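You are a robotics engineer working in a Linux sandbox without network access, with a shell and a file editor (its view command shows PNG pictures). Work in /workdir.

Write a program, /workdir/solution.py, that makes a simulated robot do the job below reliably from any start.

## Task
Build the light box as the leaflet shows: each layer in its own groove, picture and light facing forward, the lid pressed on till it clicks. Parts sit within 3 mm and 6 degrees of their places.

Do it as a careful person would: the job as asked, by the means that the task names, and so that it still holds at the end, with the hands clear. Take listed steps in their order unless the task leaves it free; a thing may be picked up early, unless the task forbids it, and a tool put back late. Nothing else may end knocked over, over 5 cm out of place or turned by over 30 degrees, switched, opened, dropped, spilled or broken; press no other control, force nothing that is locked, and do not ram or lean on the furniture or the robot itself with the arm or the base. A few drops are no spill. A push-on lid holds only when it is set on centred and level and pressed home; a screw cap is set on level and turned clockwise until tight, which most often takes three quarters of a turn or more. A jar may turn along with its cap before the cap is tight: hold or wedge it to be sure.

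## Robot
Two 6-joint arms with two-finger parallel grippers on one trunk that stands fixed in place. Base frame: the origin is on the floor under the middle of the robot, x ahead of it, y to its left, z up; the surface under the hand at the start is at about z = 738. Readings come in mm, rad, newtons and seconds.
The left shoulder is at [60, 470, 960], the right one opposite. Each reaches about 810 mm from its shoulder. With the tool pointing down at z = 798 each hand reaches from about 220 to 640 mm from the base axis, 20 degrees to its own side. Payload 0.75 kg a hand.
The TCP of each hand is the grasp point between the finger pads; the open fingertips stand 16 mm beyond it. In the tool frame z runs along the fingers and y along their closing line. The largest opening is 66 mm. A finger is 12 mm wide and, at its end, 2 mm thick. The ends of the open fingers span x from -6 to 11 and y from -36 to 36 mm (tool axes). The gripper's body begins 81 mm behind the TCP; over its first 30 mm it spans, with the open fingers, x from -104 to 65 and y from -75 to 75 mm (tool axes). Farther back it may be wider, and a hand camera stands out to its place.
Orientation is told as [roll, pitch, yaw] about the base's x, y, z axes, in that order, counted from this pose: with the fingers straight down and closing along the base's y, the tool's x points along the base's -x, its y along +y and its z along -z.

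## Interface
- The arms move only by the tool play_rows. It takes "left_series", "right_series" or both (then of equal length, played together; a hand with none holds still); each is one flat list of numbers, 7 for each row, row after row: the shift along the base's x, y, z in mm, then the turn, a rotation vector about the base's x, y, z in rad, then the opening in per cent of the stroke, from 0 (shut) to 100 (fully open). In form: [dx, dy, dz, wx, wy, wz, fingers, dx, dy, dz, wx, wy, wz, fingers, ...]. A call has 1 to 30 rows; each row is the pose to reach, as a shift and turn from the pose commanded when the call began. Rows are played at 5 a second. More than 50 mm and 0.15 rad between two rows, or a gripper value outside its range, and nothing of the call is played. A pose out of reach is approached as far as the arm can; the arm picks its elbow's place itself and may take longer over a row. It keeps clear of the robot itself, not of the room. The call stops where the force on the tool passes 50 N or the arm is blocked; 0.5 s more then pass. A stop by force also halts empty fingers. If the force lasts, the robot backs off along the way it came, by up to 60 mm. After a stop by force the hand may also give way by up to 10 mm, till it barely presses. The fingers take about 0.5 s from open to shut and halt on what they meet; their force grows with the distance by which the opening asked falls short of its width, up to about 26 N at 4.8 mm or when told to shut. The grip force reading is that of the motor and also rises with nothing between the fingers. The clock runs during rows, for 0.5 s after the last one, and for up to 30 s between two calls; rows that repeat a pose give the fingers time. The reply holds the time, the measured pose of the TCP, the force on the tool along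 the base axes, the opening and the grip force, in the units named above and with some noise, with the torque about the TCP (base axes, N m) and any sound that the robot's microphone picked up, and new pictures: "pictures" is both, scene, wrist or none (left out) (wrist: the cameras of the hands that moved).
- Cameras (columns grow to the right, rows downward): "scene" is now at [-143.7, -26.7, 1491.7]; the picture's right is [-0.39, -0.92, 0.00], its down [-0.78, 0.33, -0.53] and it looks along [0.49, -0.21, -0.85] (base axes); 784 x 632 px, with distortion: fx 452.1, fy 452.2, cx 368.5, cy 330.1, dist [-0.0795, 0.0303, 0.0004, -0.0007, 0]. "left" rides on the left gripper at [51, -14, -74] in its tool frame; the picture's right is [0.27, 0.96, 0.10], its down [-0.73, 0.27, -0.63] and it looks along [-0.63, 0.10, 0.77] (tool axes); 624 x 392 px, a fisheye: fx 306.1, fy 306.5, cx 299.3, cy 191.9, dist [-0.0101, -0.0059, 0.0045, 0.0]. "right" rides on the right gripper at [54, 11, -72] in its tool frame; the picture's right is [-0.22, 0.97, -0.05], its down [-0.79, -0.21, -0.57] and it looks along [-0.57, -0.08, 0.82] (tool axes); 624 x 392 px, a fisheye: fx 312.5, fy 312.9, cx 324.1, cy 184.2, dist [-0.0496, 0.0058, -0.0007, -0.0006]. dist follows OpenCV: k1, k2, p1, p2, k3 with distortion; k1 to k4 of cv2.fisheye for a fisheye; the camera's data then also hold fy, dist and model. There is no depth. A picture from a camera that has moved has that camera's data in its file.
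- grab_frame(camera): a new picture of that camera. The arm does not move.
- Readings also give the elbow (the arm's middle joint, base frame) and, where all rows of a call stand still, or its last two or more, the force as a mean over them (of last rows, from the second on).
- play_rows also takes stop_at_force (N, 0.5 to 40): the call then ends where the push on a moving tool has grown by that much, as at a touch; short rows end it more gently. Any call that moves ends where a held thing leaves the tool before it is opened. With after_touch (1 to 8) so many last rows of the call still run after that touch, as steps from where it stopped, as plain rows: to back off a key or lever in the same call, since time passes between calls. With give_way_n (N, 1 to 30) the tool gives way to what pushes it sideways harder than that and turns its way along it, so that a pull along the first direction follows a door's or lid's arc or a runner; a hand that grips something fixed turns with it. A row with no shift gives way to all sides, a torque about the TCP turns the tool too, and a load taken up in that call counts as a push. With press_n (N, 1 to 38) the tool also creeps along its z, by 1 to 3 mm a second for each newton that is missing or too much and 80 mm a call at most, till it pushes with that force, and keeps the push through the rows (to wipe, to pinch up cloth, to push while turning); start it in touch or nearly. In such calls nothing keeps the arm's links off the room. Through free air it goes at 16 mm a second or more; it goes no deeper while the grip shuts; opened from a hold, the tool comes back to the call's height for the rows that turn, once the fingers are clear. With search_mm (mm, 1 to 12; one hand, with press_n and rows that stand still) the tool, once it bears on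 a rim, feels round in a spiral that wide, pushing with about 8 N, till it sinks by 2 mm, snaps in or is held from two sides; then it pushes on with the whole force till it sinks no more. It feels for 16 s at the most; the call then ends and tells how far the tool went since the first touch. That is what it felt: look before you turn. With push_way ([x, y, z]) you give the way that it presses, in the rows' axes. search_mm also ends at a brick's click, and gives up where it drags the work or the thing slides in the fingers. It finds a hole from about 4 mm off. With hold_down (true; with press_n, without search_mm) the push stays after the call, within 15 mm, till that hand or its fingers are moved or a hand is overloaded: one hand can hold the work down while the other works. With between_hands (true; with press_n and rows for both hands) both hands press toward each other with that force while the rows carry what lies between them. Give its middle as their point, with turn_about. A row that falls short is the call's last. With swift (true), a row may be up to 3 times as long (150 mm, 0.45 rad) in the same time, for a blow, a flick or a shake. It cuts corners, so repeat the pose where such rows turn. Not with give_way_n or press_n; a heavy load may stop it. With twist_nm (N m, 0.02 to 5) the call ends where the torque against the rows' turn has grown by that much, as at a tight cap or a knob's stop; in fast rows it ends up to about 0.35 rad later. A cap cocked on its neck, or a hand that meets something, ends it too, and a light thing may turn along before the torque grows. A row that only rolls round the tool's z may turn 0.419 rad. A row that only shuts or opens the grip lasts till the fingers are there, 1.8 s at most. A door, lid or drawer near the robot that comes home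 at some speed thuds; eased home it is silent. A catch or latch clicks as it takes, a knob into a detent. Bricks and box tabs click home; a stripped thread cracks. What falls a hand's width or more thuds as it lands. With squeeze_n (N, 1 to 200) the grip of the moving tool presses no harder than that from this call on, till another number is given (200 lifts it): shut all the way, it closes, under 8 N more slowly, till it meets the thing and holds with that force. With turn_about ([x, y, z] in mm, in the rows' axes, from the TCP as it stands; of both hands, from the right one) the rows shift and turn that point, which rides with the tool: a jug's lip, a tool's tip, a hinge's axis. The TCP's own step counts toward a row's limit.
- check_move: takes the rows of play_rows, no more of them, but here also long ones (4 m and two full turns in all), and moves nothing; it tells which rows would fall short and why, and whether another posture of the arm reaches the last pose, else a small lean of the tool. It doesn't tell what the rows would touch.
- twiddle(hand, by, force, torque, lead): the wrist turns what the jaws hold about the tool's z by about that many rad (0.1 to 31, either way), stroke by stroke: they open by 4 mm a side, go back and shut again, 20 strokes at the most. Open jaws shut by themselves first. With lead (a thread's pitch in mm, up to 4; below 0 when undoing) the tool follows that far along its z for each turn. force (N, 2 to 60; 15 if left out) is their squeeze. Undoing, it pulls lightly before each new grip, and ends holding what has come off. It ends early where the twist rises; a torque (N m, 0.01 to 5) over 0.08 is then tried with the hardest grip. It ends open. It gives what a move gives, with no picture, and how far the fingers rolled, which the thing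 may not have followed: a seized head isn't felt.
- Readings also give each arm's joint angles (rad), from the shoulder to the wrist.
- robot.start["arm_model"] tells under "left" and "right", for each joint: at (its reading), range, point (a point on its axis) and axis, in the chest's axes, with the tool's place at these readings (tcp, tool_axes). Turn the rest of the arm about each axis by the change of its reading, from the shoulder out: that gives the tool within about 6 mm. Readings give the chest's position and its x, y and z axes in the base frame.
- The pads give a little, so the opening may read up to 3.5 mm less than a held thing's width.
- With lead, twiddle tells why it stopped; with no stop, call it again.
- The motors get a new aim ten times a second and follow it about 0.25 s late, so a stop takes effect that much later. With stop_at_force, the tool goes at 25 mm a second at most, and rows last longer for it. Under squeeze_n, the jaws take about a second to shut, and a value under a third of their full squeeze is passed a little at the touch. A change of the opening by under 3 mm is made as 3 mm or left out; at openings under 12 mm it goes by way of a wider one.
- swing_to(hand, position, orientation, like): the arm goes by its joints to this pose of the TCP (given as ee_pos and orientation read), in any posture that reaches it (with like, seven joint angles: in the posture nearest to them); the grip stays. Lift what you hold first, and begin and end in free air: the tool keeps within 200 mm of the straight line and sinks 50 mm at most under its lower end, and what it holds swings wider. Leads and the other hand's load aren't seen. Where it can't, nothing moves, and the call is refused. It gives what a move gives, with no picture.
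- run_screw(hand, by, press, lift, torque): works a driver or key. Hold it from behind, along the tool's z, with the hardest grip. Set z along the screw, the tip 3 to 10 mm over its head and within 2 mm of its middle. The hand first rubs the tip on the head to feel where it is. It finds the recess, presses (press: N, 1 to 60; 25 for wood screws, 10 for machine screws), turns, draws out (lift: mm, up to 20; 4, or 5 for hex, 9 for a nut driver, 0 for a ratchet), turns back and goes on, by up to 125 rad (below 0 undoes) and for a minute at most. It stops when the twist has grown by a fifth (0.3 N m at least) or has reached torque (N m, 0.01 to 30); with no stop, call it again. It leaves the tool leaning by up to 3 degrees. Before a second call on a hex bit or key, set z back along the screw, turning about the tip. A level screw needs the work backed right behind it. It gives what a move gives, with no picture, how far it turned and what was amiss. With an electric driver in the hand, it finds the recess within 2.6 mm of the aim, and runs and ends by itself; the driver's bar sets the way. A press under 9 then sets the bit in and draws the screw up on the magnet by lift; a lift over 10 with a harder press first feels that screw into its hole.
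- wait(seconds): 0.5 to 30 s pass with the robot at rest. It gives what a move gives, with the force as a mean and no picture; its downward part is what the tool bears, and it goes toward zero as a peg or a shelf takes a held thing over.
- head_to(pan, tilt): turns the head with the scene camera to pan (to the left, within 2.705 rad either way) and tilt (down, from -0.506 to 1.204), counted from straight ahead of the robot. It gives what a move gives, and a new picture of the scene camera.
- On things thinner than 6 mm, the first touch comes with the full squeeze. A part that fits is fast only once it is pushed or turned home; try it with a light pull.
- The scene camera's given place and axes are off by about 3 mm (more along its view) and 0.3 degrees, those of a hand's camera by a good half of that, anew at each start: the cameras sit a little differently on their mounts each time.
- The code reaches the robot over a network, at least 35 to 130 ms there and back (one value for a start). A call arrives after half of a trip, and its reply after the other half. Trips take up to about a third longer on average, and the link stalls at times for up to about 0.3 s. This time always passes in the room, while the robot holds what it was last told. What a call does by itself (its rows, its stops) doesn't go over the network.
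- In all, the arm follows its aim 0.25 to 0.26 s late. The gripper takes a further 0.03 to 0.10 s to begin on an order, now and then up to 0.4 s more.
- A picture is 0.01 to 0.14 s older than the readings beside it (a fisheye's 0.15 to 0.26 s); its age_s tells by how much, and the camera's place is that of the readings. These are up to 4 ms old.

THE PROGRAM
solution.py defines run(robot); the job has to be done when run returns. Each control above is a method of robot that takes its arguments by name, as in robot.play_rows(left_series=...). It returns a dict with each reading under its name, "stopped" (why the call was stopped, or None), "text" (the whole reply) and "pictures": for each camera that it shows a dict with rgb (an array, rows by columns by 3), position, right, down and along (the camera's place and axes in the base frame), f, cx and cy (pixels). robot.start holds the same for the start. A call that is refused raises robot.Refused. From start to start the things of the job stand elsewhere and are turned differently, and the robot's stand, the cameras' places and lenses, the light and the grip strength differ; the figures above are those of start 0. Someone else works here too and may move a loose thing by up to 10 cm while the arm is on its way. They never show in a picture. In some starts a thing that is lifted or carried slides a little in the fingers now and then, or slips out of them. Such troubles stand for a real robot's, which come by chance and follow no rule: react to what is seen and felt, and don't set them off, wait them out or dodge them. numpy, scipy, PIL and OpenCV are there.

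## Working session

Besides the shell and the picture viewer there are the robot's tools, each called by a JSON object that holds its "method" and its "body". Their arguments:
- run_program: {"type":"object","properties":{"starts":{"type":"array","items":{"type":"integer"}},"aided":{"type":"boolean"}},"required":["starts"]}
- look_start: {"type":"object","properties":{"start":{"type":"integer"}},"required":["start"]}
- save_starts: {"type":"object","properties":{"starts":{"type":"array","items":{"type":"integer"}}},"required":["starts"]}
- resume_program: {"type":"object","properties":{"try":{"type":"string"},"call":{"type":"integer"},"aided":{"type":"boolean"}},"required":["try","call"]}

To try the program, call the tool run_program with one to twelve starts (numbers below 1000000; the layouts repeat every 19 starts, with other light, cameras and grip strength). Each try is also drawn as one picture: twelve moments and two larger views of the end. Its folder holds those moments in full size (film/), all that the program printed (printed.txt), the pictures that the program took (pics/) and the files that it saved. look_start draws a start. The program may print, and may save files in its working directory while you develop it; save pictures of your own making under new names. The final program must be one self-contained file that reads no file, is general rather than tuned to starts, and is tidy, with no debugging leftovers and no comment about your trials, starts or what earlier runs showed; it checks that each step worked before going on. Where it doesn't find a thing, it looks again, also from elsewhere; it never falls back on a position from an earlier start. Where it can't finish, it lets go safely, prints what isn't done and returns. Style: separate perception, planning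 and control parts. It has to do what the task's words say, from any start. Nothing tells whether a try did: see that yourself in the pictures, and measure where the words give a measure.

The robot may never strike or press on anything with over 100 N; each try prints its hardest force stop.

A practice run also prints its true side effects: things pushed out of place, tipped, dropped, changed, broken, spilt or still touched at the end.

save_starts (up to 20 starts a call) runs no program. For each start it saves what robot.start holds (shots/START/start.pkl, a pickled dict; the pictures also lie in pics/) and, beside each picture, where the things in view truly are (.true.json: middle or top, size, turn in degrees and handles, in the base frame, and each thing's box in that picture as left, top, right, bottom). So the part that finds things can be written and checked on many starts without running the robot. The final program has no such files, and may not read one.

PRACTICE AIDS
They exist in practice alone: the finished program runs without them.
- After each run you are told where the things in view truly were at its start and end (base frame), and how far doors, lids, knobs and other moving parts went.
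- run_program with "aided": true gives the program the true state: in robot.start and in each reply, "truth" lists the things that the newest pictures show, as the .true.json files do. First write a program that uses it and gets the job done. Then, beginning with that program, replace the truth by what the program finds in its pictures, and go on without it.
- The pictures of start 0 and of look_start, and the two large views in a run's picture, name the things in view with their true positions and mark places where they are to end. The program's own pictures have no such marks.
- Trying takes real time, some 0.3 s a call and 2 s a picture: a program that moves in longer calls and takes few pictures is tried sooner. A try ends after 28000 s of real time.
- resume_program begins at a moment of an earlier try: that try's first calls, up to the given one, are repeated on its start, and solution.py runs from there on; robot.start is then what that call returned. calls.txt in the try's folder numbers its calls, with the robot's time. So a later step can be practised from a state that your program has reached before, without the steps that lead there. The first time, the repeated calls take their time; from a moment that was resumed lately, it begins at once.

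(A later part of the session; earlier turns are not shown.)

```bash
cd /workdir && cat src/e_measure.py src/g_control.py
```

```text
# ======================================================================== perception: measuring with the cameras

class ReadingError:
    """Where a hand truly is, as a twist from its reading: a Gaussian process over the joint angles."""

    OFFSET = np.array([12, 12, 12, 20, 20, 20]) * 1e-3
    FLEX = np.array([0, 10, 10, 15, 15, 0]) * 1e-3
    BASE = np.array([0.006] * 3 + [4.0] * 3)
    TOOL = np.array([0.03] * 3 + [3.0] * 3)
    LOCAL = np.array([0.006] * 3 + [1.5] * 3)
    NOISE = np.array([0.002] * 3 + [0.5] * 3)

    def __init__(self, kin):
        self.kin, self.samples = kin, []

    def causes(self, q):
        J, T = self.kin.jacobian(q), self.kin.forward(q)
        back, lever = T[:3, :3].T, T[:3, 3] - self.kin.shoulder
        base = np.block([[back, np.zeros((3, 3))], [back @ np.cross(np.eye(3), lever).T, back]])
        return np.hstack([J * self.OFFSET, J * self.FLEX * self.kin.load(q), base * self.BASE, np.diag(self.TOOL)])

    def nearness(self, a, b):
        return np.kron(np.exp(-0.5 * cdist(a, b, "sqeuclidean") / 0.6 ** 2), np.diag(self.LOCAL ** 2))

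    def learn(self, q, error, covariance):
        self.samples.append((q, self.causes(q), error, covariance + np.diag(self.NOISE ** 2)))
        self.joints, causes, errors, noises = zip(*self.samples)
        self.known = np.vstack(causes)
        self.precision = np.linalg.inv(self.known @ self.known.T + self.nearness(self.joints, self.joints)
                                       + block_diag(*noises))
        self.weights = self.precision @ np.concatenate(errors)

    def links(self, q):
        return self.causes(q) @ self.known.T + self.nearness([q], self.joints)

    def mean(self, q):
        return untwist(self.links(q) @ self.weights) if self.samples else np.eye(4)

    def spread(self, q):
        covariance = self.causes(q) @ self.causes(q).T + np.diag(self.LOCAL ** 2 + self.NOISE ** 2)
        if self.samples:
            covariance -= self.links(q) @ self.precision @ self.links(q).T
        return np.linalg.cholesky(covariance)


Glance = namedtuple("Glance", "arm shot hand")


class Eyes:
    """Keeps the kit's places, the hands' true poses and the grips up to date. The case is the landmark."""

    def __init__(self, robot, arms, kit):
        self.robot, self.arms, self.kit = robot, arms, kit
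        self.overview, self.head_error = None, np.eye(4)

    def body(self, name, frame):
        return Body(SHAPES[name], frame, self.kit.scale)

    def screens(self, without, glances=()):
        """All that can hide something, apart from the things named."""
        screens = [self.body(name, Frame(T)) for name, T in self.kit.things(without)]
        for arm in self.arms:
            hand = next((glance.hand for glance in glances if glance.arm is arm), None) or Frame(arm.pose())
            screens.append(Body(hand_shape(arm.width), hand, 1.0))
            if arm.held and arm.held not in without:
                screens.append(self.body(arm.held, Frame(arm.grip, parent=hand)))
        return screens

    def look_around(self, spot):
        """Turns the head to a spot and takes a picture."""
        way = spot - self.robot.start["pictures"]["scene"]["position"] * np.array([1, 0, 1])
        down = np.arctan2(-way[2], np.hypot(way[0], way[1]))
        self.robot.head_to(pan=float(np.arctan2(way[1], way[0])), tilt=float(min(down, 1.2)))
        self.robot.wait(seconds=0.5)
        view = View(self.robot.grab_frame(camera="scene")["pictures"]["scene"])
        self.overview = Shot(view, Frame(view.told @ self.head_error, [0.3 * DEG] * 3 + [2.5, 2.5, 4]))

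    def find_case(self):
        """Looks for the case in the overview, at its last place and anywhere; the first time it also gives the scale."""
        kit, first = self.kit, self.kit.case is None
        plan = Floorplan(self.overview, BOARD_LEVEL if first else kit.case[2, 3], (220, -650), (800, 650))
        score, found = plan.find("case", np.arange(-48, 49, 4) * DEG, kit.scale)
        best = 0.45, None
        for place in [found] * int(score > 0.6) if first else [kit.case, found]:
            frame = Frame(place, [0, 0, 3 * DEG, 8, 8, 7, 0.03] if first else [0, 0, 5 * DEG, 25, 25, 0])
            fit = Fit([self.overview], [self.body("case", frame)], [frame], [] if first else self.screens(["case"]))
            match = fit.solve(4, 0.7, slide=0 if first else 48)
            if match.share > best[0] and match.count > 30:
                best = match.share, frame
        if best[1] is not None:
            kit.case, kit.scale = best[1].world(), kit.scale * best[1].growth()
        return best[1] is not None

    def find_part(self, name):
        """Looks for a part round the case in the overview."""
        kit = self.kit
        plan = Floorplan(self.overview, kit.case[2, 3], kit.case[:2, 3] - (330, 480), kit.case[:2, 3] + (250, 480))
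        turns = heading(kit.case) + (np.arange(-90, 90, 5) if name == "lid" else np.arange(-40, 41, 4)) * DEG
        score, place = plan.find(name, turns, kit.scale)
        if name == "panel":
            back_score, back = plan.find("panel back", turns, kit.scale)
            if back_score > min(score, LEAST_SCORE[name]):
                score, place = back_score, back @ pose(rz(np.pi))
        if score < LEAST_SCORE.get(name, 0.55):
            return False
        frame = Frame(place, [0, 0 if name == "lid" else 2 * DEG, 4 * DEG, 4, 3, 0])
        Fit([self.overview], [self.body(name, frame)], [frame], [self.body("holder", Frame(place))]).settle(3)
        kit.note(name, frame.world())
        return True

    def read_leaflet(self):
        """Reads the order of the layers. The leaflet's steps show the case, the panel, the pictures, the pane and the lid;
        the part that a step adds is drawn in full colour."""
        kit = self.kit
        steps = leaflet_steps(self.overview, kit.case @ pose(ry(35 * DEG), (270, -120, 135)))[2:-2]
        if len(steps) != len(PICTURES):
            return False
        amounts = np.array([[np.mean(likeness(name, step.colours, 2) * ramp(step.colours.mean(1), 0.7, 0.4))
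                             for name in PICTURES] for step in steps])
        shown = amounts > 0.7 * amounts.max(0)
        if np.all(shown.sum(0) == 1) and np.all(shown.sum(1) == 1):
            kit.order = ["panel", *(PICTURES[k] for k in shown.argmax(1)), "pane", "lid"]
            return True
        return False

    def glance(self, arm):
        arm.rest()
        view = View(self.robot.grab_frame(camera=arm.side)["pictures"][arm.side])
        hand = Frame(arm.pose(), 1.5 * arm.error.spread(arm.q))
        return Glance(arm, Shot(view, Frame(arm.mount, parent=hand)), hand)

    def register(self, glance, glances):
        """Finds where a hand is from how it sees the case."""
        hand, prior = glance.hand, glance.hand.basis
        loose = Frame(self.kit.case, [0.2 * DEG, 0.2 * DEG, 0.7 * DEG, 2.5, 2.5, 0.5])
        fit = Fit([glance.shot], [self.body("case", loose)], [hand, loose], self.screens(["case"], glances))
        if fit.match().count < 45:
            return False
        sure = norm(prior[:3].ravel()) < 1.5 * DEG
        match = fit.solve(9, 0.8, 2) if sure else Match(0, 0)
        if match.share < 0.7:
            fit.put(0 * fit.get())
            match = fit.solve(10, 0.8, slide=24 if sure else 48)
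        if match.share < 0.6 or match.count < 40:
            fit.put(0 * fit.get())
            return False
        hand.T, hand.x = self.kit.case @ inv(loose.world()) @ hand.world(), 0 * hand.x
        return True

    def learn(self, glance, glances, name="case", place=None):
        """Adds a glance that is fitted to a thing to what is known of its arm's reading error."""
        arm, hand = glance.arm, glance.hand
        free = Frame(hand.world(), [3 * DEG] * 3 + [10] * 3)
        thing = self.body(name, Frame(self.kit.case if place is None else place))
        Fit([Shot(glance.shot.view, Frame(arm.mount, parent=free))], [thing], [free], self.screens([name], glances)).climb(2)
        found = free.world() if place is None else hand.world()
        arm.error.learn(arm.q, twist(inv(arm.read) @ found), free.covariance[:6, :6] / 2)
        hand.reset(found, 1.5 * arm.error.spread(arm.q))

    def calibrate(self):
        """Sets the kit's scale and height by the overview and both hands' views of the case."""
        kit = self.kit
        glances = [self.glance(arm) for arm in self.arms]
        seen = [glance for glance in glances if self.register(glance, glances)]
        for glance in seen:
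            hand = glance.hand
            hand.T, hand.x = glance.arm.pose(), np.linalg.solve(hand.basis[:6], twist(inv(glance.arm.pose()) @ hand.T))
        frame = Frame(kit.case, [0, 0, 2 * DEG, 8, 8, 7, 0.02])
        Fit([self.overview] + [glance.shot for glance in seen], [self.body("case", frame)],
            [frame, self.overview.frame] + [glance.hand for glance in seen],
            self.screens(["case"], glances)).climb(2).climb(2)
        kit.case, kit.scale = frame.world(), kit.scale * frame.growth()
        self.head_error = inv(self.overview.view.told) @ self.overview.frame.world()
        for glance in seen:
            self.learn(glance, glances)
        return seen

    def anchor(self, arms):
        """Takes a picture with each of these hands and ties it to the case where that is in view."""
        glances = [self.glance(arm) for arm in arms]
        seen = [glance for glance in glances if self.register(glance, glances)]
        for glance in seen:
            self.learn(glance, glances)
        return glances, seen

    def refine(self, name, glances):
        """Measures a loose part more closely, by the overview and the glances that show it."""
        frame = Frame(self.kit.loose[name], [0, 0 if name == "lid" else 2 * DEG, 2 * DEG, 3, 3, 0])
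        shots = [self.overview] + [glance.shot for glance in glances]
        fingers = [Body(hand_shape(STROKE), glance.hand, 1.0) for glance in glances]
        Fit(shots, [self.body(name, frame)], [frame], self.screens([name]) + fingers).settle(7)
        self.kit.note(name, frame.world())

    def sight(self, arm, name, place, prior):
        """Measures a part from the hand that is about to take it."""
        (glance,), seen = self.anchor([arm])
        glance.hand.reset(glance.hand.world(), prior.doubt * arm.error.spread(arm.q))
        middle = shift(z=0.75 * extent(name)[1, 2] * self.kit.scale)
        frame = Frame(place @ middle, prior.spread, tail=inv(middle))
        fit = Fit([glance.shot], [self.body(name, frame)], [frame, glance.hand], self.screens([name], [glance]))
        match = fit.solve(24, 0.7)
        if match.share < prior.share or match.count < 20:
            raise Trouble("it is not where it was")
        if not seen:
            self.learn(glance, [glance], name, frame.world())
        return arm.pose() @ inv(glance.hand.world()) @ frame.world()

    def find_in_hand(self, holder, hand, shots, screens):
        """The grip that suits the shots best, or None. It looks farther afield for a part that may have slid."""
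        lid, best = holder.held == "lid", (0.0, None)
        spread = [3 * DEG] * 3 + [4, 2, 4] if lid else [0.8 * DEG, 5 * DEG, 0.8 * DEG, 4, 1, 4]
        grip = holder.grip if lid else between_pads(holder.grip)
        slides = np.random.default_rng(0).normal(size=(12, 6)) * (0, 12 * DEG, 0, 10, 0, 8)
        for tries, slide in [(4, np.zeros(6))] + [(1, slide) for slide in slides]:
            frame, hand.x = Frame(untwist(slide), spread, hand, grip), 0 * hand.x
            share = Fit(shots, [self.body(holder.held, frame)], [frame, hand], screens).solve(18, 0.7, tries).share
            merit = share - 0.1 * ramp(norm(frame.local()[:3, 3] - grip[:3, 3]), 3, 10)
            if merit > best[0] + 0.03 and share > 0.45:
                best = merit, frame, hand.x
            if share > 0.7:
                break
        if best[1] is not None:
            hand.x = best[2]
        return best[1]

    def gauge(self, holder, watcher):
        """Measures the held part against the case, with the cameras of both hands, and corrects the grip."""
        glances, seen = self.anchor([watcher, holder])
        if not seen:
            raise Trouble("the case is not where it was")
        name, hand = holder.held, glances[1].hand
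        shots, screens = [glance.shot for glance in glances], self.screens([name], glances)
        frame = self.find_in_hand(holder, hand, shots if name == "lid" else shots[:1], screens)
        if frame is None:
            return None
        part = self.body(name, frame)
        Fit(shots, [part], [frame, hand], screens).settle(7)
        Fit(shots, [part, self.body("case", Frame(self.kit.case))], [frame] + [glance.hand for glance in glances],
            self.screens([name, "case"], glances)).climb(3).climb(2)
        holder.grip = inv(holder.pose()) @ frame.world()
        return frame.world()

    def inspect(self, name, seat):
        """How high a part that was let go stands over its seat, or None where it isn't seen there."""
        glances, seen = self.anchor(self.arms)
        best = 0.46, None
        for height in (0, 10, 20) if seen else ():
            frame = Frame(seat @ shift(z=height), [0.7 * DEG, 0.3 * DEG, 0.3 * DEG, 0.5, 0.7, 3])
            fit = Fit([glance.shot for glance in seen], [self.body(name, frame)], [frame], self.screens([name], glances))
            share = fit.solve(5, 0.6, 2).share - 0.006 * height
            if share > best[0]:
                best = share, (inv(seat) @ frame.world())[2, 3]
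        return best[1]


# ======================================================================== control

class Lag:
    """How far the joints rest from their aim: they sag under the arm's weight, and stick, the more so under load.

    A Kalman filter learns these amounts, together with the error in the pose that the arm is reckoned to aim at.
    """

    AMOUNTS = np.array([[0, 18.7, 7.5, 9, 2.8, 0], [2.3, 10, 4.6, 2.2, 3.7, 2.1], [0, 8.7, 2.6, 0, 0, 0]]) * 1e-3
    SPREADS = np.array([[0, 3, 2, 3, 3, 1], [1, 2.5, 1.5, 1, 1, 1], [0, 2, 1.5, 1, 1, 0]]) * 1e-3
    JITTER = np.diag([0.002] * 3 + [0.6] * 3) ** 2
    RIPPLE = np.array([1, 2, 2, 2, 2, 2]) * 1e-3

    def __init__(self, kin):
        self.kin, self.amounts = kin, self.AMOUNTS.ravel()
        self.doubt = block_diag(9 * self.JITTER, np.diag(self.SPREADS.ravel() ** 2))

    def factors(self, q, direction):
        load = self.kin.load(q)
        return np.hstack([np.diag(load), -np.diag(direction), -np.diag(direction * np.abs(load))])

    def at(self, q, direction=np.zeros(6)):
        return self.factors(q, direction) @ self.amounts

    def lose_aim(self):
        self.doubt = block_diag(9 * self.JITTER, self.doubt[6:, 6:])

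    def learn(self, aim, q, direction):
        """Takes in where the joints came to rest, and gives the corrected aim."""
        axes, points, T = self.kin.screws(aim)
        to_joints = np.linalg.inv(np.hstack([axes, np.cross(axes, T[:3, 3] - points)]).T)
        H = np.hstack([to_joints, self.factors(q, direction)])
        noise = to_joints @ self.JITTER @ to_joints.T + np.diag(self.RIPPLE ** 2 + (direction == 0))
        self.doubt[:6, :6] += 0.05 * self.JITTER
        gain = self.doubt @ H.T @ np.linalg.inv(H @ self.doubt @ H.T + noise)
        change = gain @ (q - aim - self.at(q, direction))
        self.amounts, self.doubt = self.amounts + change[6:], self.doubt - gain @ H @ self.doubt
        return self.kin.inverse(pose(rot(change[:3]) @ T[:3, :3], T[:3, 3] + change[3:6]))


class Arm:
    """Moves one arm. The commands lead the wanted joint angles by the joints' lag."""

    LEAST_MOVE = np.array([1, 1.5, 1.5, 2, 2, 2]) * 1e-3
    GIVE = np.array([5, 4, 2.5, 11, 10, 0]) * 1e-6  # rad for each N mm on a joint

    def __init__(self, robot, side):
        self.robot, self.side = robot, side
        self.kin = Kinematics(robot.start, side)
        self.error, self.lag = ReadingError(self.kin), Lag(self.kin)
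        self.clicked = False
        self.note(robot.start)
        self.mount = inv(self.read) @ View(robot.start["pictures"][side]).told
        self.home = self.kin.inverse(pose(FINGERS_DOWN, self.kin.shoulder * (1, 1.25, 1) + (220, 0, 90)))
        self.aim = self.q - self.lag.at(self.q)
        self.opening, self.still = 100.0, True
        self.held = self.grip = self.way = None

    def note(self, reply):
        R = Rotation.from_euler("xyz", reply[self.side + "_orientation"]).as_matrix()
        self.read = pose(R @ FINGERS_DOWN, reply[self.side + "_ee_pos"])
        self.q = self.kin.inverse(self.read)
        self.width = reply[self.side + "_grip_width"]
        self.force = np.array(reply[self.side + "_wrist_force"])
        self.clicked |= any(sound in str(reply.get("heard")) for sound in ("snap", "click"))

    def rest(self):
        if not self.still:
            self.note(self.robot.wait(seconds=0.5))
            self.still = True

    def pose(self):
        return self.read @ self.error.mean(self.q)

    def reading_for(self, T):
        return T @ inv(self.error.mean(self.kin.inverse(T)))

    def joints_for(self, T):
        """Joints that truly bring the tool to a pose, or None."""
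        if self.kin.spare(T) < -20:
            return None
        T = self.reading_for(T)
        q = self.kin.inverse(T)
        return q if self.kin.spare(T) > 0 and self.kin.allows(q) else None

    def joints_near(self, T):
        return self.kin.nearest(self.reading_for(T))

    def command(self, aims, **options):
        """Plays a row for each aim. Tells whether all were played in full."""
        origin = self.kin.forward(self.aim)
        poses, rows = [origin], []
        for T in map(self.kin.forward, aims):
            poses += stages(poses[-1], T, 48, 0.145)
        for T in poses[1:]:
            rows += [*(T[:3, 3] - origin[:3, 3]), *rotvec(T[:3, :3] @ origin[:3, :3].T), self.opening]
        reply = self.robot.play_rows(**{self.side + "_series": [float(value) for value in rows]}, **options)
        self.note(reply)
        self.aim, self.still = aims[-1], False
        complete = not reply["stopped"] and "out of reach" not in reply["text"]
        if not complete:
            self.aim = self.q - self.lag.at(self.q)
            self.lag.lose_aim()
        return complete

    def play(self, path, opening=None, free=True, **options):
        """Follows a path of joint angles; `free` says that nothing is touched. Tells whether it got to the end."""
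        self.opening = self.opening if opening is None else opening
        for first in range(0, len(path), 27):
            q, direction, aims = self.q, np.zeros(6), [self.aim]
            for want in path[first:first + 27]:
                moving = np.abs(want - q) > self.LEAST_MOVE
                direction, q = np.where(moving, np.sign(want - q), direction), np.where(moving, want, q)
                aims.append(np.where(direction != 0, want - self.lag.at(want, direction), self.aim))
            if not self.command(aims[1:], **options):
                return False
        if free:
            self.rest()
            self.aim = self.lag.learn(self.aim, self.q, direction)
        return True

    def ease(self):
        """Stops pushing or pulling."""
        self.command([self.q - self.lag.at(self.q)] * 2)

    def swing(self, waypoints, opening=None):
        """Moves through waypoints by the joints, starting and ending gently."""
        points = np.array([self.q, *waypoints])
        fine = np.vstack([np.linspace(a, b, 20, endpoint=False) for a, b in zip(points, points[1:])] + [points[-1:]])
        poses = [self.kin.forward(q) for q in fine]
        steps = np.array([twist(inv(a) @ b) for a, b in zip(poses, poses[1:])])
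        effort = np.max([norm(steps[:, :3]) / 0.105, norm(steps[:, 3:]) / 30,
                         np.abs(np.diff(fine, axis=0)).max(1) / 0.16], 0)
        along = np.r_[0, np.cumsum(effort + 1e-9)]
        pace = np.r_[0.25, 0.6, np.ones(max(0, int(along[-1] - 0.7))), 0.6, 0.25]
        marks = np.cumsum(pace) / pace.sum() * along[-1]
        return self.play(np.column_stack([np.interp(marks, along, joint) for joint in fine.T]), opening)

    def slide(self, T, opening=None, stride=12.0, **options):
        """Moves the tool straight to a pose, or as near to it as the arm stretches."""
        path = [self.kin.nearest(stage) for stage in stages(self.read, self.reading_for(T), stride, 0.07, 2)]
        if np.abs(np.diff([self.q, *path], axis=0)).max() > 1.0:
            raise Trouble("the wrist is at its end")
        return self.play(path, opening, **options)

    def reach(self, T):
        """Slides slowly to a pose, and corrects a miss unless something bars the way. Tells whether it got there."""
        way = unit(T[:3, 3] - self.pose()[:3, 3])
        for _ in range(3):
            self.slide(T, stride=4.5)
            left = T[:3, 3] - self.pose()[:3, 3]
            if norm(left) < 3.5 or left @ way > 10:
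                break
        return norm(left) < 7

    def feel(self, T, force):
        """Slides to a pose and stops at a touch. Tells whether it got there.

        Friction in the joints reads like a touch, so after a stop it sets off again for as long as it makes way.
        """
        force += 14 * ramp(self.kin.spare(T), 85, 10)
        left = np.inf
        for attempt in range(6):
            if attempt:
                self.slide(stages(self.pose(), T, 4, 1)[0], free=False)
            self.slide(T, stride=4.5, stop_at_force=float(force + 4 * bool(attempt)), free=False)
            before, left = left, norm(self.pose()[:3, 3] - T[:3, 3])
            if left < 3 or left > before - 2:
                break
        return left < 7

    def press(self, forces, most):
        """Presses straight down, harder and harder, till a click is heard or the `most` force is felt."""
        start = self.aim
        axes, points, T = self.kin.screws(self.q)
        give = -self.GIVE * np.cross(axes, T[:3, 3] - points)[:, 2]
        for force in forces:
            if self.clicked or self.force[2] > most:
                break
            if not self.command(list(np.linspace(self.aim, start + force * give, 4)[[1, 2, 3, 3, 3]])):
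                return
            DEBUG("pressed", force, self.force, self.read[:3, 3], self.width)
        self.command(list(np.linspace(self.aim, start, 4)[1:]))

    def fingers(self, opening, **options):
        self.opening = opening
        self.command([self.aim] * 3, **options)

    def carry(self, place, **options):
        """Moves the held part straight to a place."""
        return self.slide(place @ inv(self.grip), **options)
```

```bash
cd /workdir && cat src/f_planning.py; cat tmp/ed.py; cat src/z_dev.py mk.sh
```

```text
# ======================================================================== planning

Grasp = namedtuple("Grasp", "pose way cost pivot", defaults=(0.0, np.zeros(3)))
Step = namedtuple("Step", "arm grasp place")
HOVER = 26.0  # how high over the rim a part is first shown to the cameras


def gap(a, b):
    return (cdist(a[:, :3], b[:, :3]) - a[:, 3:] - b[:, 3]).min()


def leaning(lean, camera):
    """Tool axes with the fingers closing along x and the hand leaning toward y; `camera` (1 or -1) picks its side."""
    along = -np.array([0, np.sin(lean), np.cos(lean)])
    return np.column_stack([np.cross(camera * X, along), camera * X, along])


def layer_grasps(name, scale):
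    """Ways to pinch the border of a layer; `way` leads from the part to the hand."""
    half, top, bite = LAYER_HALF * scale, LAYER_HEIGHT * scale, FRAME_BITE if name in FRAMES else BITE
    options = [((0, y, top), Z, 0, bite, 0.3 + abs(y) / 100) for y in (-45, -22, 0, 22, 45)]
    for s in (-1, 1):
        options += [((0, s * y, top), Z, s * lean, bite, ((lean - 28) / 40) ** 2 + (y / 70) ** 2)
                    for y in (0, 25, 48) for lean in (10, 20, 30, 40, 48, 56)]
        options += [((0, s * (half - 5), top), Z, s * lean, 15, 2.0) for lean in (40, 48, 54, 59, 64)]
        options += [((0, s * half, z), s * Y, s * lean, bite - 2.5, 0.8)
                    for z in (0.5 * top, top - 18) for lean in (55, 72, 90)]
        options += [((0, s * 30, 0), -Z, s * lean, bite, 0.4) for lean in (135, 160)]
    grasps = []
    for (spot, way, lean, bite, cost), camera in itertools.product(options, (1, -1)):
        R = leaning(lean * DEG, camera)
        depth = FINGERTIP * -(way @ R[:, 2]) - bite
        grasps.append(Grasp(pose(R, spot + way * depth), way, cost + max(0.0, -way @ R[:, 0]), spot - 7.5 * way))
    return grasps


def lid_grasps(scale):
    grasps = []
    for turn, lean, camera in grid(np.arange(0, 360, 15), (0, 15, 28, 37), (1, -1)):
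        R = rz(turn * DEG) @ leaning(lean * DEG, camera)
        height = LID_HEIGHT * scale + 3.5 + FINGERTIP * np.cos(lean * DEG) + 4 * np.sin(lean * DEG)
        spot = Z * height - R[:, 2] * (1, 1, 0) * 9
        grasps.append(Grasp(pose(R, spot), Z, ((lean - 10) / 40) ** 2 + max(0.0, -R[2, 0])))
    return grasps


def grasping(place, grasp, slant=0.0, back=0.0):
    """The tool pose for a grasp, slanted about the part's top edge and drawn back along the grasp's way."""
    return place @ pose(ry(slant), grasp.pivot + back * grasp.way) @ pose(p=-grasp.pivot) @ grasp.pose


def release_height(grasp, scale):
    """How high over its seat a layer is when the fingertips, with the tool at this pose on it, reach the rim."""
    return (CASE_HEIGHT - CASE_FLOOR) * scale - 1 - apply(grasp, FINGERTIP * Z)[2]


def least_slant(arm, place, grasp):
    """How far a hand has to slant toward its shoulder to reach the top edge of a distant layer."""
    toward = np.sign(place[:3, 0] @ (arm.kin.shoulder - place[:3, 3]))
    for slant in toward * np.arange(41 if grasp.way[2] > 0 and grasp.pivot.any() else 0) * DEG:
        poses = [grasping(place, grasp, slant, back) for back in (0, HOLDER_HEIGHT)]
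        if all(arm.kin.spare(T) > -20 and arm.kin.spare(arm.reading_for(T)) > 0.5 for T in poses):
            return slant
    return 0.0


class Room:
    """Boxes that the arms keep clear of, and the berth that each is given in passing."""

    FAR = 3000.0

    def __init__(self, kit, arms, without=()):
        far = self.FAR
        work = [(T, *(extent(name) * kit.scale)) for name, T in kit.things(without)]
        work += [(kit.case, (x, -far, -far), (far, far, z)) for x, z in ((-far, 0), (140, 60), (168, 150), (190, 285))]
        body = [(np.eye(4), (-far, -far, -far), (150, far, 865))]
        body += [(pose(rz(turn), arm.kin.shoulder), (-112, -66, -far), (112, 66, -52))
                 for arm in arms for turn in (0, 60 * DEG, 120 * DEG)]
        self.berths = np.array([28.0] * len(work) + [43.0] * len(body))
        self.back = np.array([inv(box[0]) for box in work + body])
        self.low, self.high = (np.array([box[k] for box in work + body], float)[:, None] for k in (1, 2))

    def clearances(self, balls):
        points = balls[:, :3] @ self.back[:, :3, :3].transpose(0, 2, 1) + self.back[:, None, :3, 3]
        return (norm(points - np.clip(points, self.low, self.high)) - balls[:, 3]).min(1)


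class Planner:
    """Chooses grasps, handovers, viewpoints and ways through free air. A new attempt gets other grasps and views."""

    ASIDE = 0, 0, 14, -14, 25, -25  # degrees by which the viewpoints are moved in each attempt

    def __init__(self, arms, kit):
        self.arms, self.kit, self.attempt = arms, kit, 0

    def varied(self, grasps):
        extras = np.random.default_rng(self.attempt).uniform(0, 0.4 * self.attempt, len(grasps))
        return [grasp._replace(cost=grasp.cost + extra) for grasp, extra in zip(grasps, extras)]

    def other(self, arm):
        return self.arms[arm is self.arms[0]]

    def balls(self, arm, q, width=None, loaded=True):
        """Balls that cover an arm, its hand and what it holds."""
        elbow, wrist, T = arm.kin.links(q)
        shares = np.linspace(0, 1, 7)[:, None]
        limbs = np.vstack([elbow + (wrist - elbow) * shares, elbow + (arm.kin.shoulder - elbow) * shares[1:4]])
        balls = [np.column_stack([limbs, np.full(len(limbs), 42.0)]),
                 moved(T, hand_balls(arm.width if width is None else width))]
        if loaded and arm.held:
            balls.append(moved(T @ arm.grip, part_balls(arm.held, self.kit.scale)))
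        return np.vstack(balls)

    def strain(self, arm, poses, room, margin, balls):
        """The cost of taking up these poses: infinite where one is out of reach or too near to something."""
        cost = 0.0
        for T in poses:
            q = arm.joints_for(T)
            if q is None or np.any(room.clearances(moved(T, balls)) < margin):
                return np.inf
            spare = arm.kin.spare(arm.kin.forward(q))
            limit = min((q - arm.kin.low).min(), (arm.kin.high - q).min(), q[4] - 0.22)
            cost = max(cost, 0.8 * ramp(spare, 30, 0) + ramp(spare, 7, 0) + 0.8 * ramp(limit, 0.25, 0))
        return cost

    def pick_cost(self, arm, grasp, place, room):
        slant = least_slant(arm, place, grasp)
        poses = [grasping(place, grasp, slant, back) for back in (0, HOLDER_HEIGHT if slant else BITE + 18)]
        strain = self.strain(arm, poses + [shift(z=HOLDER_HEIGHT) @ poses[0]], room, 7, hand_balls(30))
        return strain + grasp.cost + 14 * abs(slant) + 22 * slant ** 2

    def place_cost(self, arm, grasp, groove, room):
        if grasp.way[2] < 1:
            return np.inf
        heights = (CASE_HEIGHT - CASE_FLOOR) * self.kit.scale + HOVER, release_height(grasp.pose, self.kit.scale)
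        poses = [grasping(self.kit.seat(groove, height), grasp) for height in heights]
        return 1.5 * self.strain(arm, poses, room, 7, HAND_BALLS) + grasp.cost

    def meeting(self, giver, given, taker, taken, room):
        """Where to hold a layer so that the other hand can take it, or None."""
        if min(gap(moved(given.pose, hand_balls(30)), moved(grasping(np.eye(4), taken, back=back), hand_balls(30)))
               for back in (0, 50)) < 22:
            return None
        if gap(moved(grasping(np.eye(4), given, back=50), hand_balls(30)), moved(taken.pose, hand_balls(30))) < 22:
            return None
        left, right = (given, taken) if giver.side == "left" else (taken, given)
        wrists = [apply(grasp.pose, (0, 0, -200)) for grasp in (left, right)]
        across, middle = unit(wrists[0] - wrists[1]), (left.pose[:3, 3] + right.pose[:3, 3]) / 2
        up = np.cross(X, across)
        up *= np.sign(up @ (wrists[0] - middle) + 1e-6)
        R = np.array([np.cross(across, up), across, up])
        for x, height, turn in ((330, 290, 0), (330, 290, 20), (330, 290, -20), (400, 330, 0), (260, 330, 0)):
            place = pose(rx(turn * DEG) @ R, (x, 0, self.kit.case[2, 3] + height)) @ pose(p=-middle)
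            if all(self.strain(arm, [grasping(place, grasp, back=back) for back in (0, 50)], room, 25, HAND_BALLS) < 0.5
                   for arm, grasp in ((giver, given), (taker, taken))):
                return place
        return None

    def layer_steps(self, name, groove, holder=None):
        """The cheapest chain of grasps that brings a layer to its groove: a pick, then handovers."""
        kit, grasps = self.kit, self.varied(layer_grasps(name, self.kit.scale))
        room = Room(kit, self.arms, [name, *kit.seated])
        order, queue, closed = itertools.count(), [], set()
        if holder:
            grasp = Grasp(inv(holder.grip), holder.way)
            queue.append((0.0, next(order), [Step(holder, grasp, holder.pose() @ holder.grip)], False))
        else:
            for arm, grasp in itertools.product(self.arms, [grasp for grasp in grasps if grasp.way[2] >= 0]):
                cost = self.pick_cost(arm, grasp, upright(kit.loose[name]), room)
                heapq.heappush(queue, (cost, next(order), [Step(arm, grasp, kit.loose[name])], False))
        while queue and queue[0][0] < np.inf:
            cost, _, steps, complete = heapq.heappop(queue)
            if complete:
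                return steps
            arm, grasp, place = steps[-1]
            if (arm, id(grasp)) in closed:
                continue
            if place is None:
                place = self.meeting(steps[-2].arm, steps[-2].grasp, arm, grasp, room)
                if place is None:
                    continue
                steps = steps[:-1] + [Step(arm, grasp, place)]
            closed.add((arm, id(grasp)))
            heapq.heappush(queue, (cost + self.place_cost(arm, grasp, groove, room), next(order), steps, True))
            for taken in grasps:
                step = Step(self.other(arm), taken, None)
                heapq.heappush(queue, (cost + 2.5 + taken.cost, next(order), steps + [step], False))
        raise Trouble("no hand can bring it to the case")

    def lid_step(self, holder=None):
        """The grasp for the lid, and its seat, which it fits either way round."""
        kit = self.kit
        room, best = Room(kit, self.arms, ["lid"]), (np.inf, None, None)
        if holder:
            place, options = holder.pose() @ holder.grip, [(holder, Grasp(inv(holder.grip), Z))]
        else:
            place, options = kit.loose["lid"], itertools.product(self.arms, self.varied(lid_grasps(kit.scale)))
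        for arm, grasp in options:
            pick = 0.0 if holder else self.pick_cost(arm, grasp, place, room)
            for turn in (0, np.pi) if pick < best[0] else ():
                seat = kit.seat(None) @ pose(rz(turn))
                cost = pick + 1.5 * self.strain(arm, [grasping(seat, grasp, back=b) for b in (-10, 40)], room, 7, HAND_BALLS)
                cost += 0.3 * norm(twist(inv(seat) @ place)[:3])
                if cost < best[0]:
                    best = cost, Step(arm, grasp, place), seat
        if best[1] is None:
            raise Trouble("no hand can bring it to the case")
        return best[1:]

    def resting_place(self, arm):
        """A free spot on the board where the held part can be laid down, or None."""
        kit, room = self.kit, Room(self.kit, self.arms)
        box = corners(*extent(arm.held)) * kit.scale
        leans = [0] if arm.held == "lid" else [65, -65, 115, -115, 45, -45, 135, -135]
        spots = grid(leans, (-135, -80, 0, 80), np.arange(-300, 301, 50), np.arange(0, 360, 45))
        for lean, x, y, turn in spots:
            R = rz(turn * DEG) @ ry(lean * DEG)
            place = kit.case @ pose(R, (x, y, -(box @ R[2]).min()) - R @ box.mean(0) * (1, 1, 0))
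            poses = [shift(z=height) @ place @ inv(arm.grip) for height in (0, 120)]
            if (room.clearances(moved(shift(z=10) @ place, part_balls(arm.held, kit.scale))).min() > 0
                    and self.strain(arm, poses, room, 5, HAND_BALLS) < 1):
                return place
        return None

    def viewpoint(self, arm, choices, costs, stance, target, others):
        """The best joints from which a hand can see a target, or None.

        `stance` turns a choice into the tool's axes, the distance, and the angle of sight over the fingertips.
        """
        room, eye, best = Room(self.kit, self.arms), arm.mount[:3, 3], (np.inf, None)
        for index in np.argsort(costs):
            if costs[index] > best[0]:
                break
            R, distance, over = stance(*choices[index])
            T = pose(R, target - R @ (eye + ry(over) @ unit(-eye) * distance))
            if self.strain(arm, [T], room, room.berths, hand_balls(STROKE)) < 0.6:
                q = arm.joints_for(T)
                cost = costs[index] + 0.5 * abs(q[3] - arm.q[3]) + max(0.0, abs(q[3]) - 2)
                if cost < best[0] and all(gap(self.balls(arm, q, STROKE), balls) > 45 for balls in others):
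                    best = cost, q
        return best[1]

    def watchpost(self, arm, others, round_by=40):
        """Joints with which a hand sees the case and what is held over it."""
        side, case = np.sign(arm.kin.shoulder[1]), self.kit.case
        axes = np.column_stack([Z, -Y, X]) @ rot(np.cross(unit(-arm.mount[:3, 3]), Z) * 1.06)

        def stance(about, down, distance, roll):
            return case[:3, :3] @ rz(-side * about * DEG) @ ry(down * DEG) @ rx(roll * DEG) @ axes, distance, 0.0

        choices = grid(np.arange(10, 81, 10), (26, 35, 45), (330, 370, 420), np.arange(-75, 76, 25))
        costs = norm((choices - (round_by + self.ASIDE[self.attempt], 35, 330, 0)) / (15, 10, 50, 50))
        q = self.viewpoint(arm, choices, costs, stance, apply(case, (0, 0, 72)), others)
        if q is None:
            raise Trouble("there is no place to watch the case from")
        return q

    def lookout(self, step, name, others):
        """Joints with which a hand sees the face of a layer that it is to take, or None."""
        arm, grasp, place = step
        R = grasping(place, grasp, least_slant(arm, place, grasp))[:3, :3]
        normal = place[:3, 0] * np.sign(place[:3, 0] @ (place[:3, 3] - arm.kin.shoulder))
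        axis = unit(np.cross(R @ -arm.mount[:3, 3], normal))

        def stance(swing, pitch, distance):
            return rot(normal * pitch * DEG) @ rot(axis * swing * DEG) @ R, distance, 12 * DEG

        choices = grid((25, 38, 52), np.arange(-80, 81, 20), (230, 280))
        costs = norm((choices - (38 + self.ASIDE[self.attempt], 0, 230)) / (15, 25, 60))
        return self.viewpoint(arm, choices, costs, stance, apply(place, extent(name).mean(0)), others)

    def route(self, arm, goal, widening=0.15):
        """Waypoints in joint space that lead clear of everything to a goal, or None.

        Where an end of the way is near to something, the berth widens with the distance from that end.
        """
        room, other = Room(self.kit, self.arms), self.other(arm)
        beside = self.balls(other, other.q)

        def clearances(q):
            balls = self.balls(arm, q)
            return np.r_[room.clearances(balls), gap(balls, beside)]

        ends = [(arm.kin.forward(q)[:3, 3], clearances(q) - 4) for q in (arm.q, goal)]

        def clear(a, b):
            for q in np.linspace(a, b, 3 + int(np.abs((b - a) * (3, 3, 2, 1, 1, 0.7)).max() / 0.09))[1:]:
                spot = arm.kin.forward(q)[:3, 3]
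                needed = [least + widening * norm(spot - end) for end, least in ends]
                if np.any(clearances(q) < np.min([np.r_[room.berths, 40], *needed], 0)):
                    return False
            return True

        if gap(self.balls(arm, goal), beside) < 15:
            return None
        if clear(arm.q, goal):
            return [goal]
        offsets = [(0, 0, 0), (0, 0, 50), (-40, 0, 110), *np.random.default_rng(0).normal((-30, 0, 70), 70, (14, 3))]

        def detours(q):
            T = arm.kin.forward(q)
            poses = [shift(*offset) @ T for offset in offsets] + [T @ shift(z=-60), T @ shift(z=-130)]
            return [q for q in [*map(arm.kin.inverse, poses), arm.home] if arm.kin.allows(q, 0)]

        outward = [q for q in detours(arm.q) if clear(arm.q, q)]
        inward = [q for q in detours(goal) if clear(q, goal)]
        pairs = sorted(itertools.product(outward, inward),
                       key=lambda pair: norm(np.diff([arm.q, *pair, goal], axis=0)).sum())
        return next(([a, b, goal] for a, b in pairs if clear(a, b)), None)


def sub(f,a,b,n=1):
    f='/workdir/src/'+next(x for x in __import__('os').listdir('/workdir/src') if x.startswith(f+'_'))
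    s=open(f).read(); assert s.count(a)>=1,(f,a); assert n==0 or s.count(a)==1,('many',f,a); open(f,'w').write(s.replace(a,b))
def between(f,a,b,new):
    f='/workdir/src/'+next(x for x in __import__('os').listdir('/workdir/src') if x.startswith(f+'_'))
    s=open(f).read(); i=s.index(a); j=s.index(b,i+1) if b else len(s); open(f,'w').write(s[:i]+new+s[j:])


# ---------------------------------------------------------------- DEV ONLY
import pickle, traceback, time as _time
np.set_printoptions(precision=1, suppress=True, linewidth=200)
LOG = []
def tw(T):
    t = twist(T); return np.r_[t[:3] / DEG, t[3:]]
def desc(st):
    g = st.grasp.pose; lean = np.arctan2(-g[1, 2], -g[2, 2]) / DEG
    return f"{st.arm.side[0].upper()}(y{g[1,3]:.0f} z{g[2,3]:.0f} l{lean:.0f}{'^' if st.grasp.way@g[:3,0]>=0 else 'v'}{' s%.0f'%(sl/DEG) if (sl := least_slant(st.arm, st.place, st.grasp)) else ''})"
import sys
def _fix_aim(name, kw):
    if name == 'play_rows':
        v = sys._getframe(2).f_locals; arm = v['self']; row = np.reshape(kw[arm.side + '_series'], (-1, 7))[-1]
        arm.aim = arm.kin.inverse(pose(rot(row[3:6]) @ v['origin'][:3, :3], v['origin'][:3, 3] + row[:3]))
_NOTES = []
def DEBUG(*a):
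    a = [''.join(desc(s) for s in x) if isinstance(x, list) and x and isinstance(x[0], Step) else x for x in a]
    _NOTES.append(f"#{len(LOG) - 1} " + ' '.join(str(x) for x in a))
class _Spy:
    def __init__(s, robot):
        s._old = pickle.load(open(RESUME[0], 'rb'))[:RESUME[1] + 1] if RESUME and robot.start['time'] > 0 else []
        s._r = robot; s.start = s._old[0][2] if s._old else robot.start; s.Refused = robot.Refused; LOG.append(('start', {}, s.start))
    def __getattr__(s, name):
        def call(**kw):
            while len(LOG) < len(s._old) and s._old[len(LOG)][0] == 'wait' != name: LOG.append(s._old[len(LOG)])
            if len(LOG) < len(s._old):
                if name == 'wait' != s._old[len(LOG)][0]: return next(l[2] for l in LOG[::-1] if 'time' in l[2])
                n, k, r = s._old[len(LOG)]
                assert n == name and ('left_series' in k) == ('left_series' in kw), ('diverged', len(LOG), n, name)
                _fix_aim(n, k); LOG.append((n, k, r)); _NOTES.clear(); return r
            r = getattr(s._r, name)(**kw); LOG.append((name, kw, r))
            x = [l for l in r['text'].split('\n') if l.strip() and not l.startswith(('left_', 'right_', 'chest', 'head', 'time', 'right joints allow', 'left joints allow', 'taken'))]
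            if x and name != 'check_move': DEBUG(name, ' '.join(x)[:230])
            return r
        return call
_run = run
def run(robot):
    t0 = _time.time(); c0 = _time.process_time()
    try: _run(_Spy(robot))
    except Exception: print(traceback.format_exc()[-700:])
    finally:
        pickle.dump(LOG, open('log.pkl', 'wb'))
        open('notes.txt', 'w').write('\n'.join(_NOTES) + '\n')
        print('calls', len(LOG), 'pics', sum(l[0] == 'grab_frame' for l in LOG), 'real', round(_time.time() - t0), 'cpu', round(_time.process_time() - c0))
#!/bin/sh
# mk.sh [RUNDIR CALL] : dev build, optionally for resume_program
cd /workdir; cat src/[a-h]_*.py src/z_dev.py > solution.py
if [ -n "$1" ]; then echo "RESUME = ('/workdir/runs/$1/log.pkl', $2)" >> solution.py; else echo "RESUME = None" >> solution.py; fi
python3 -c "import ast;ast.parse(open('solution.py').read())"
```

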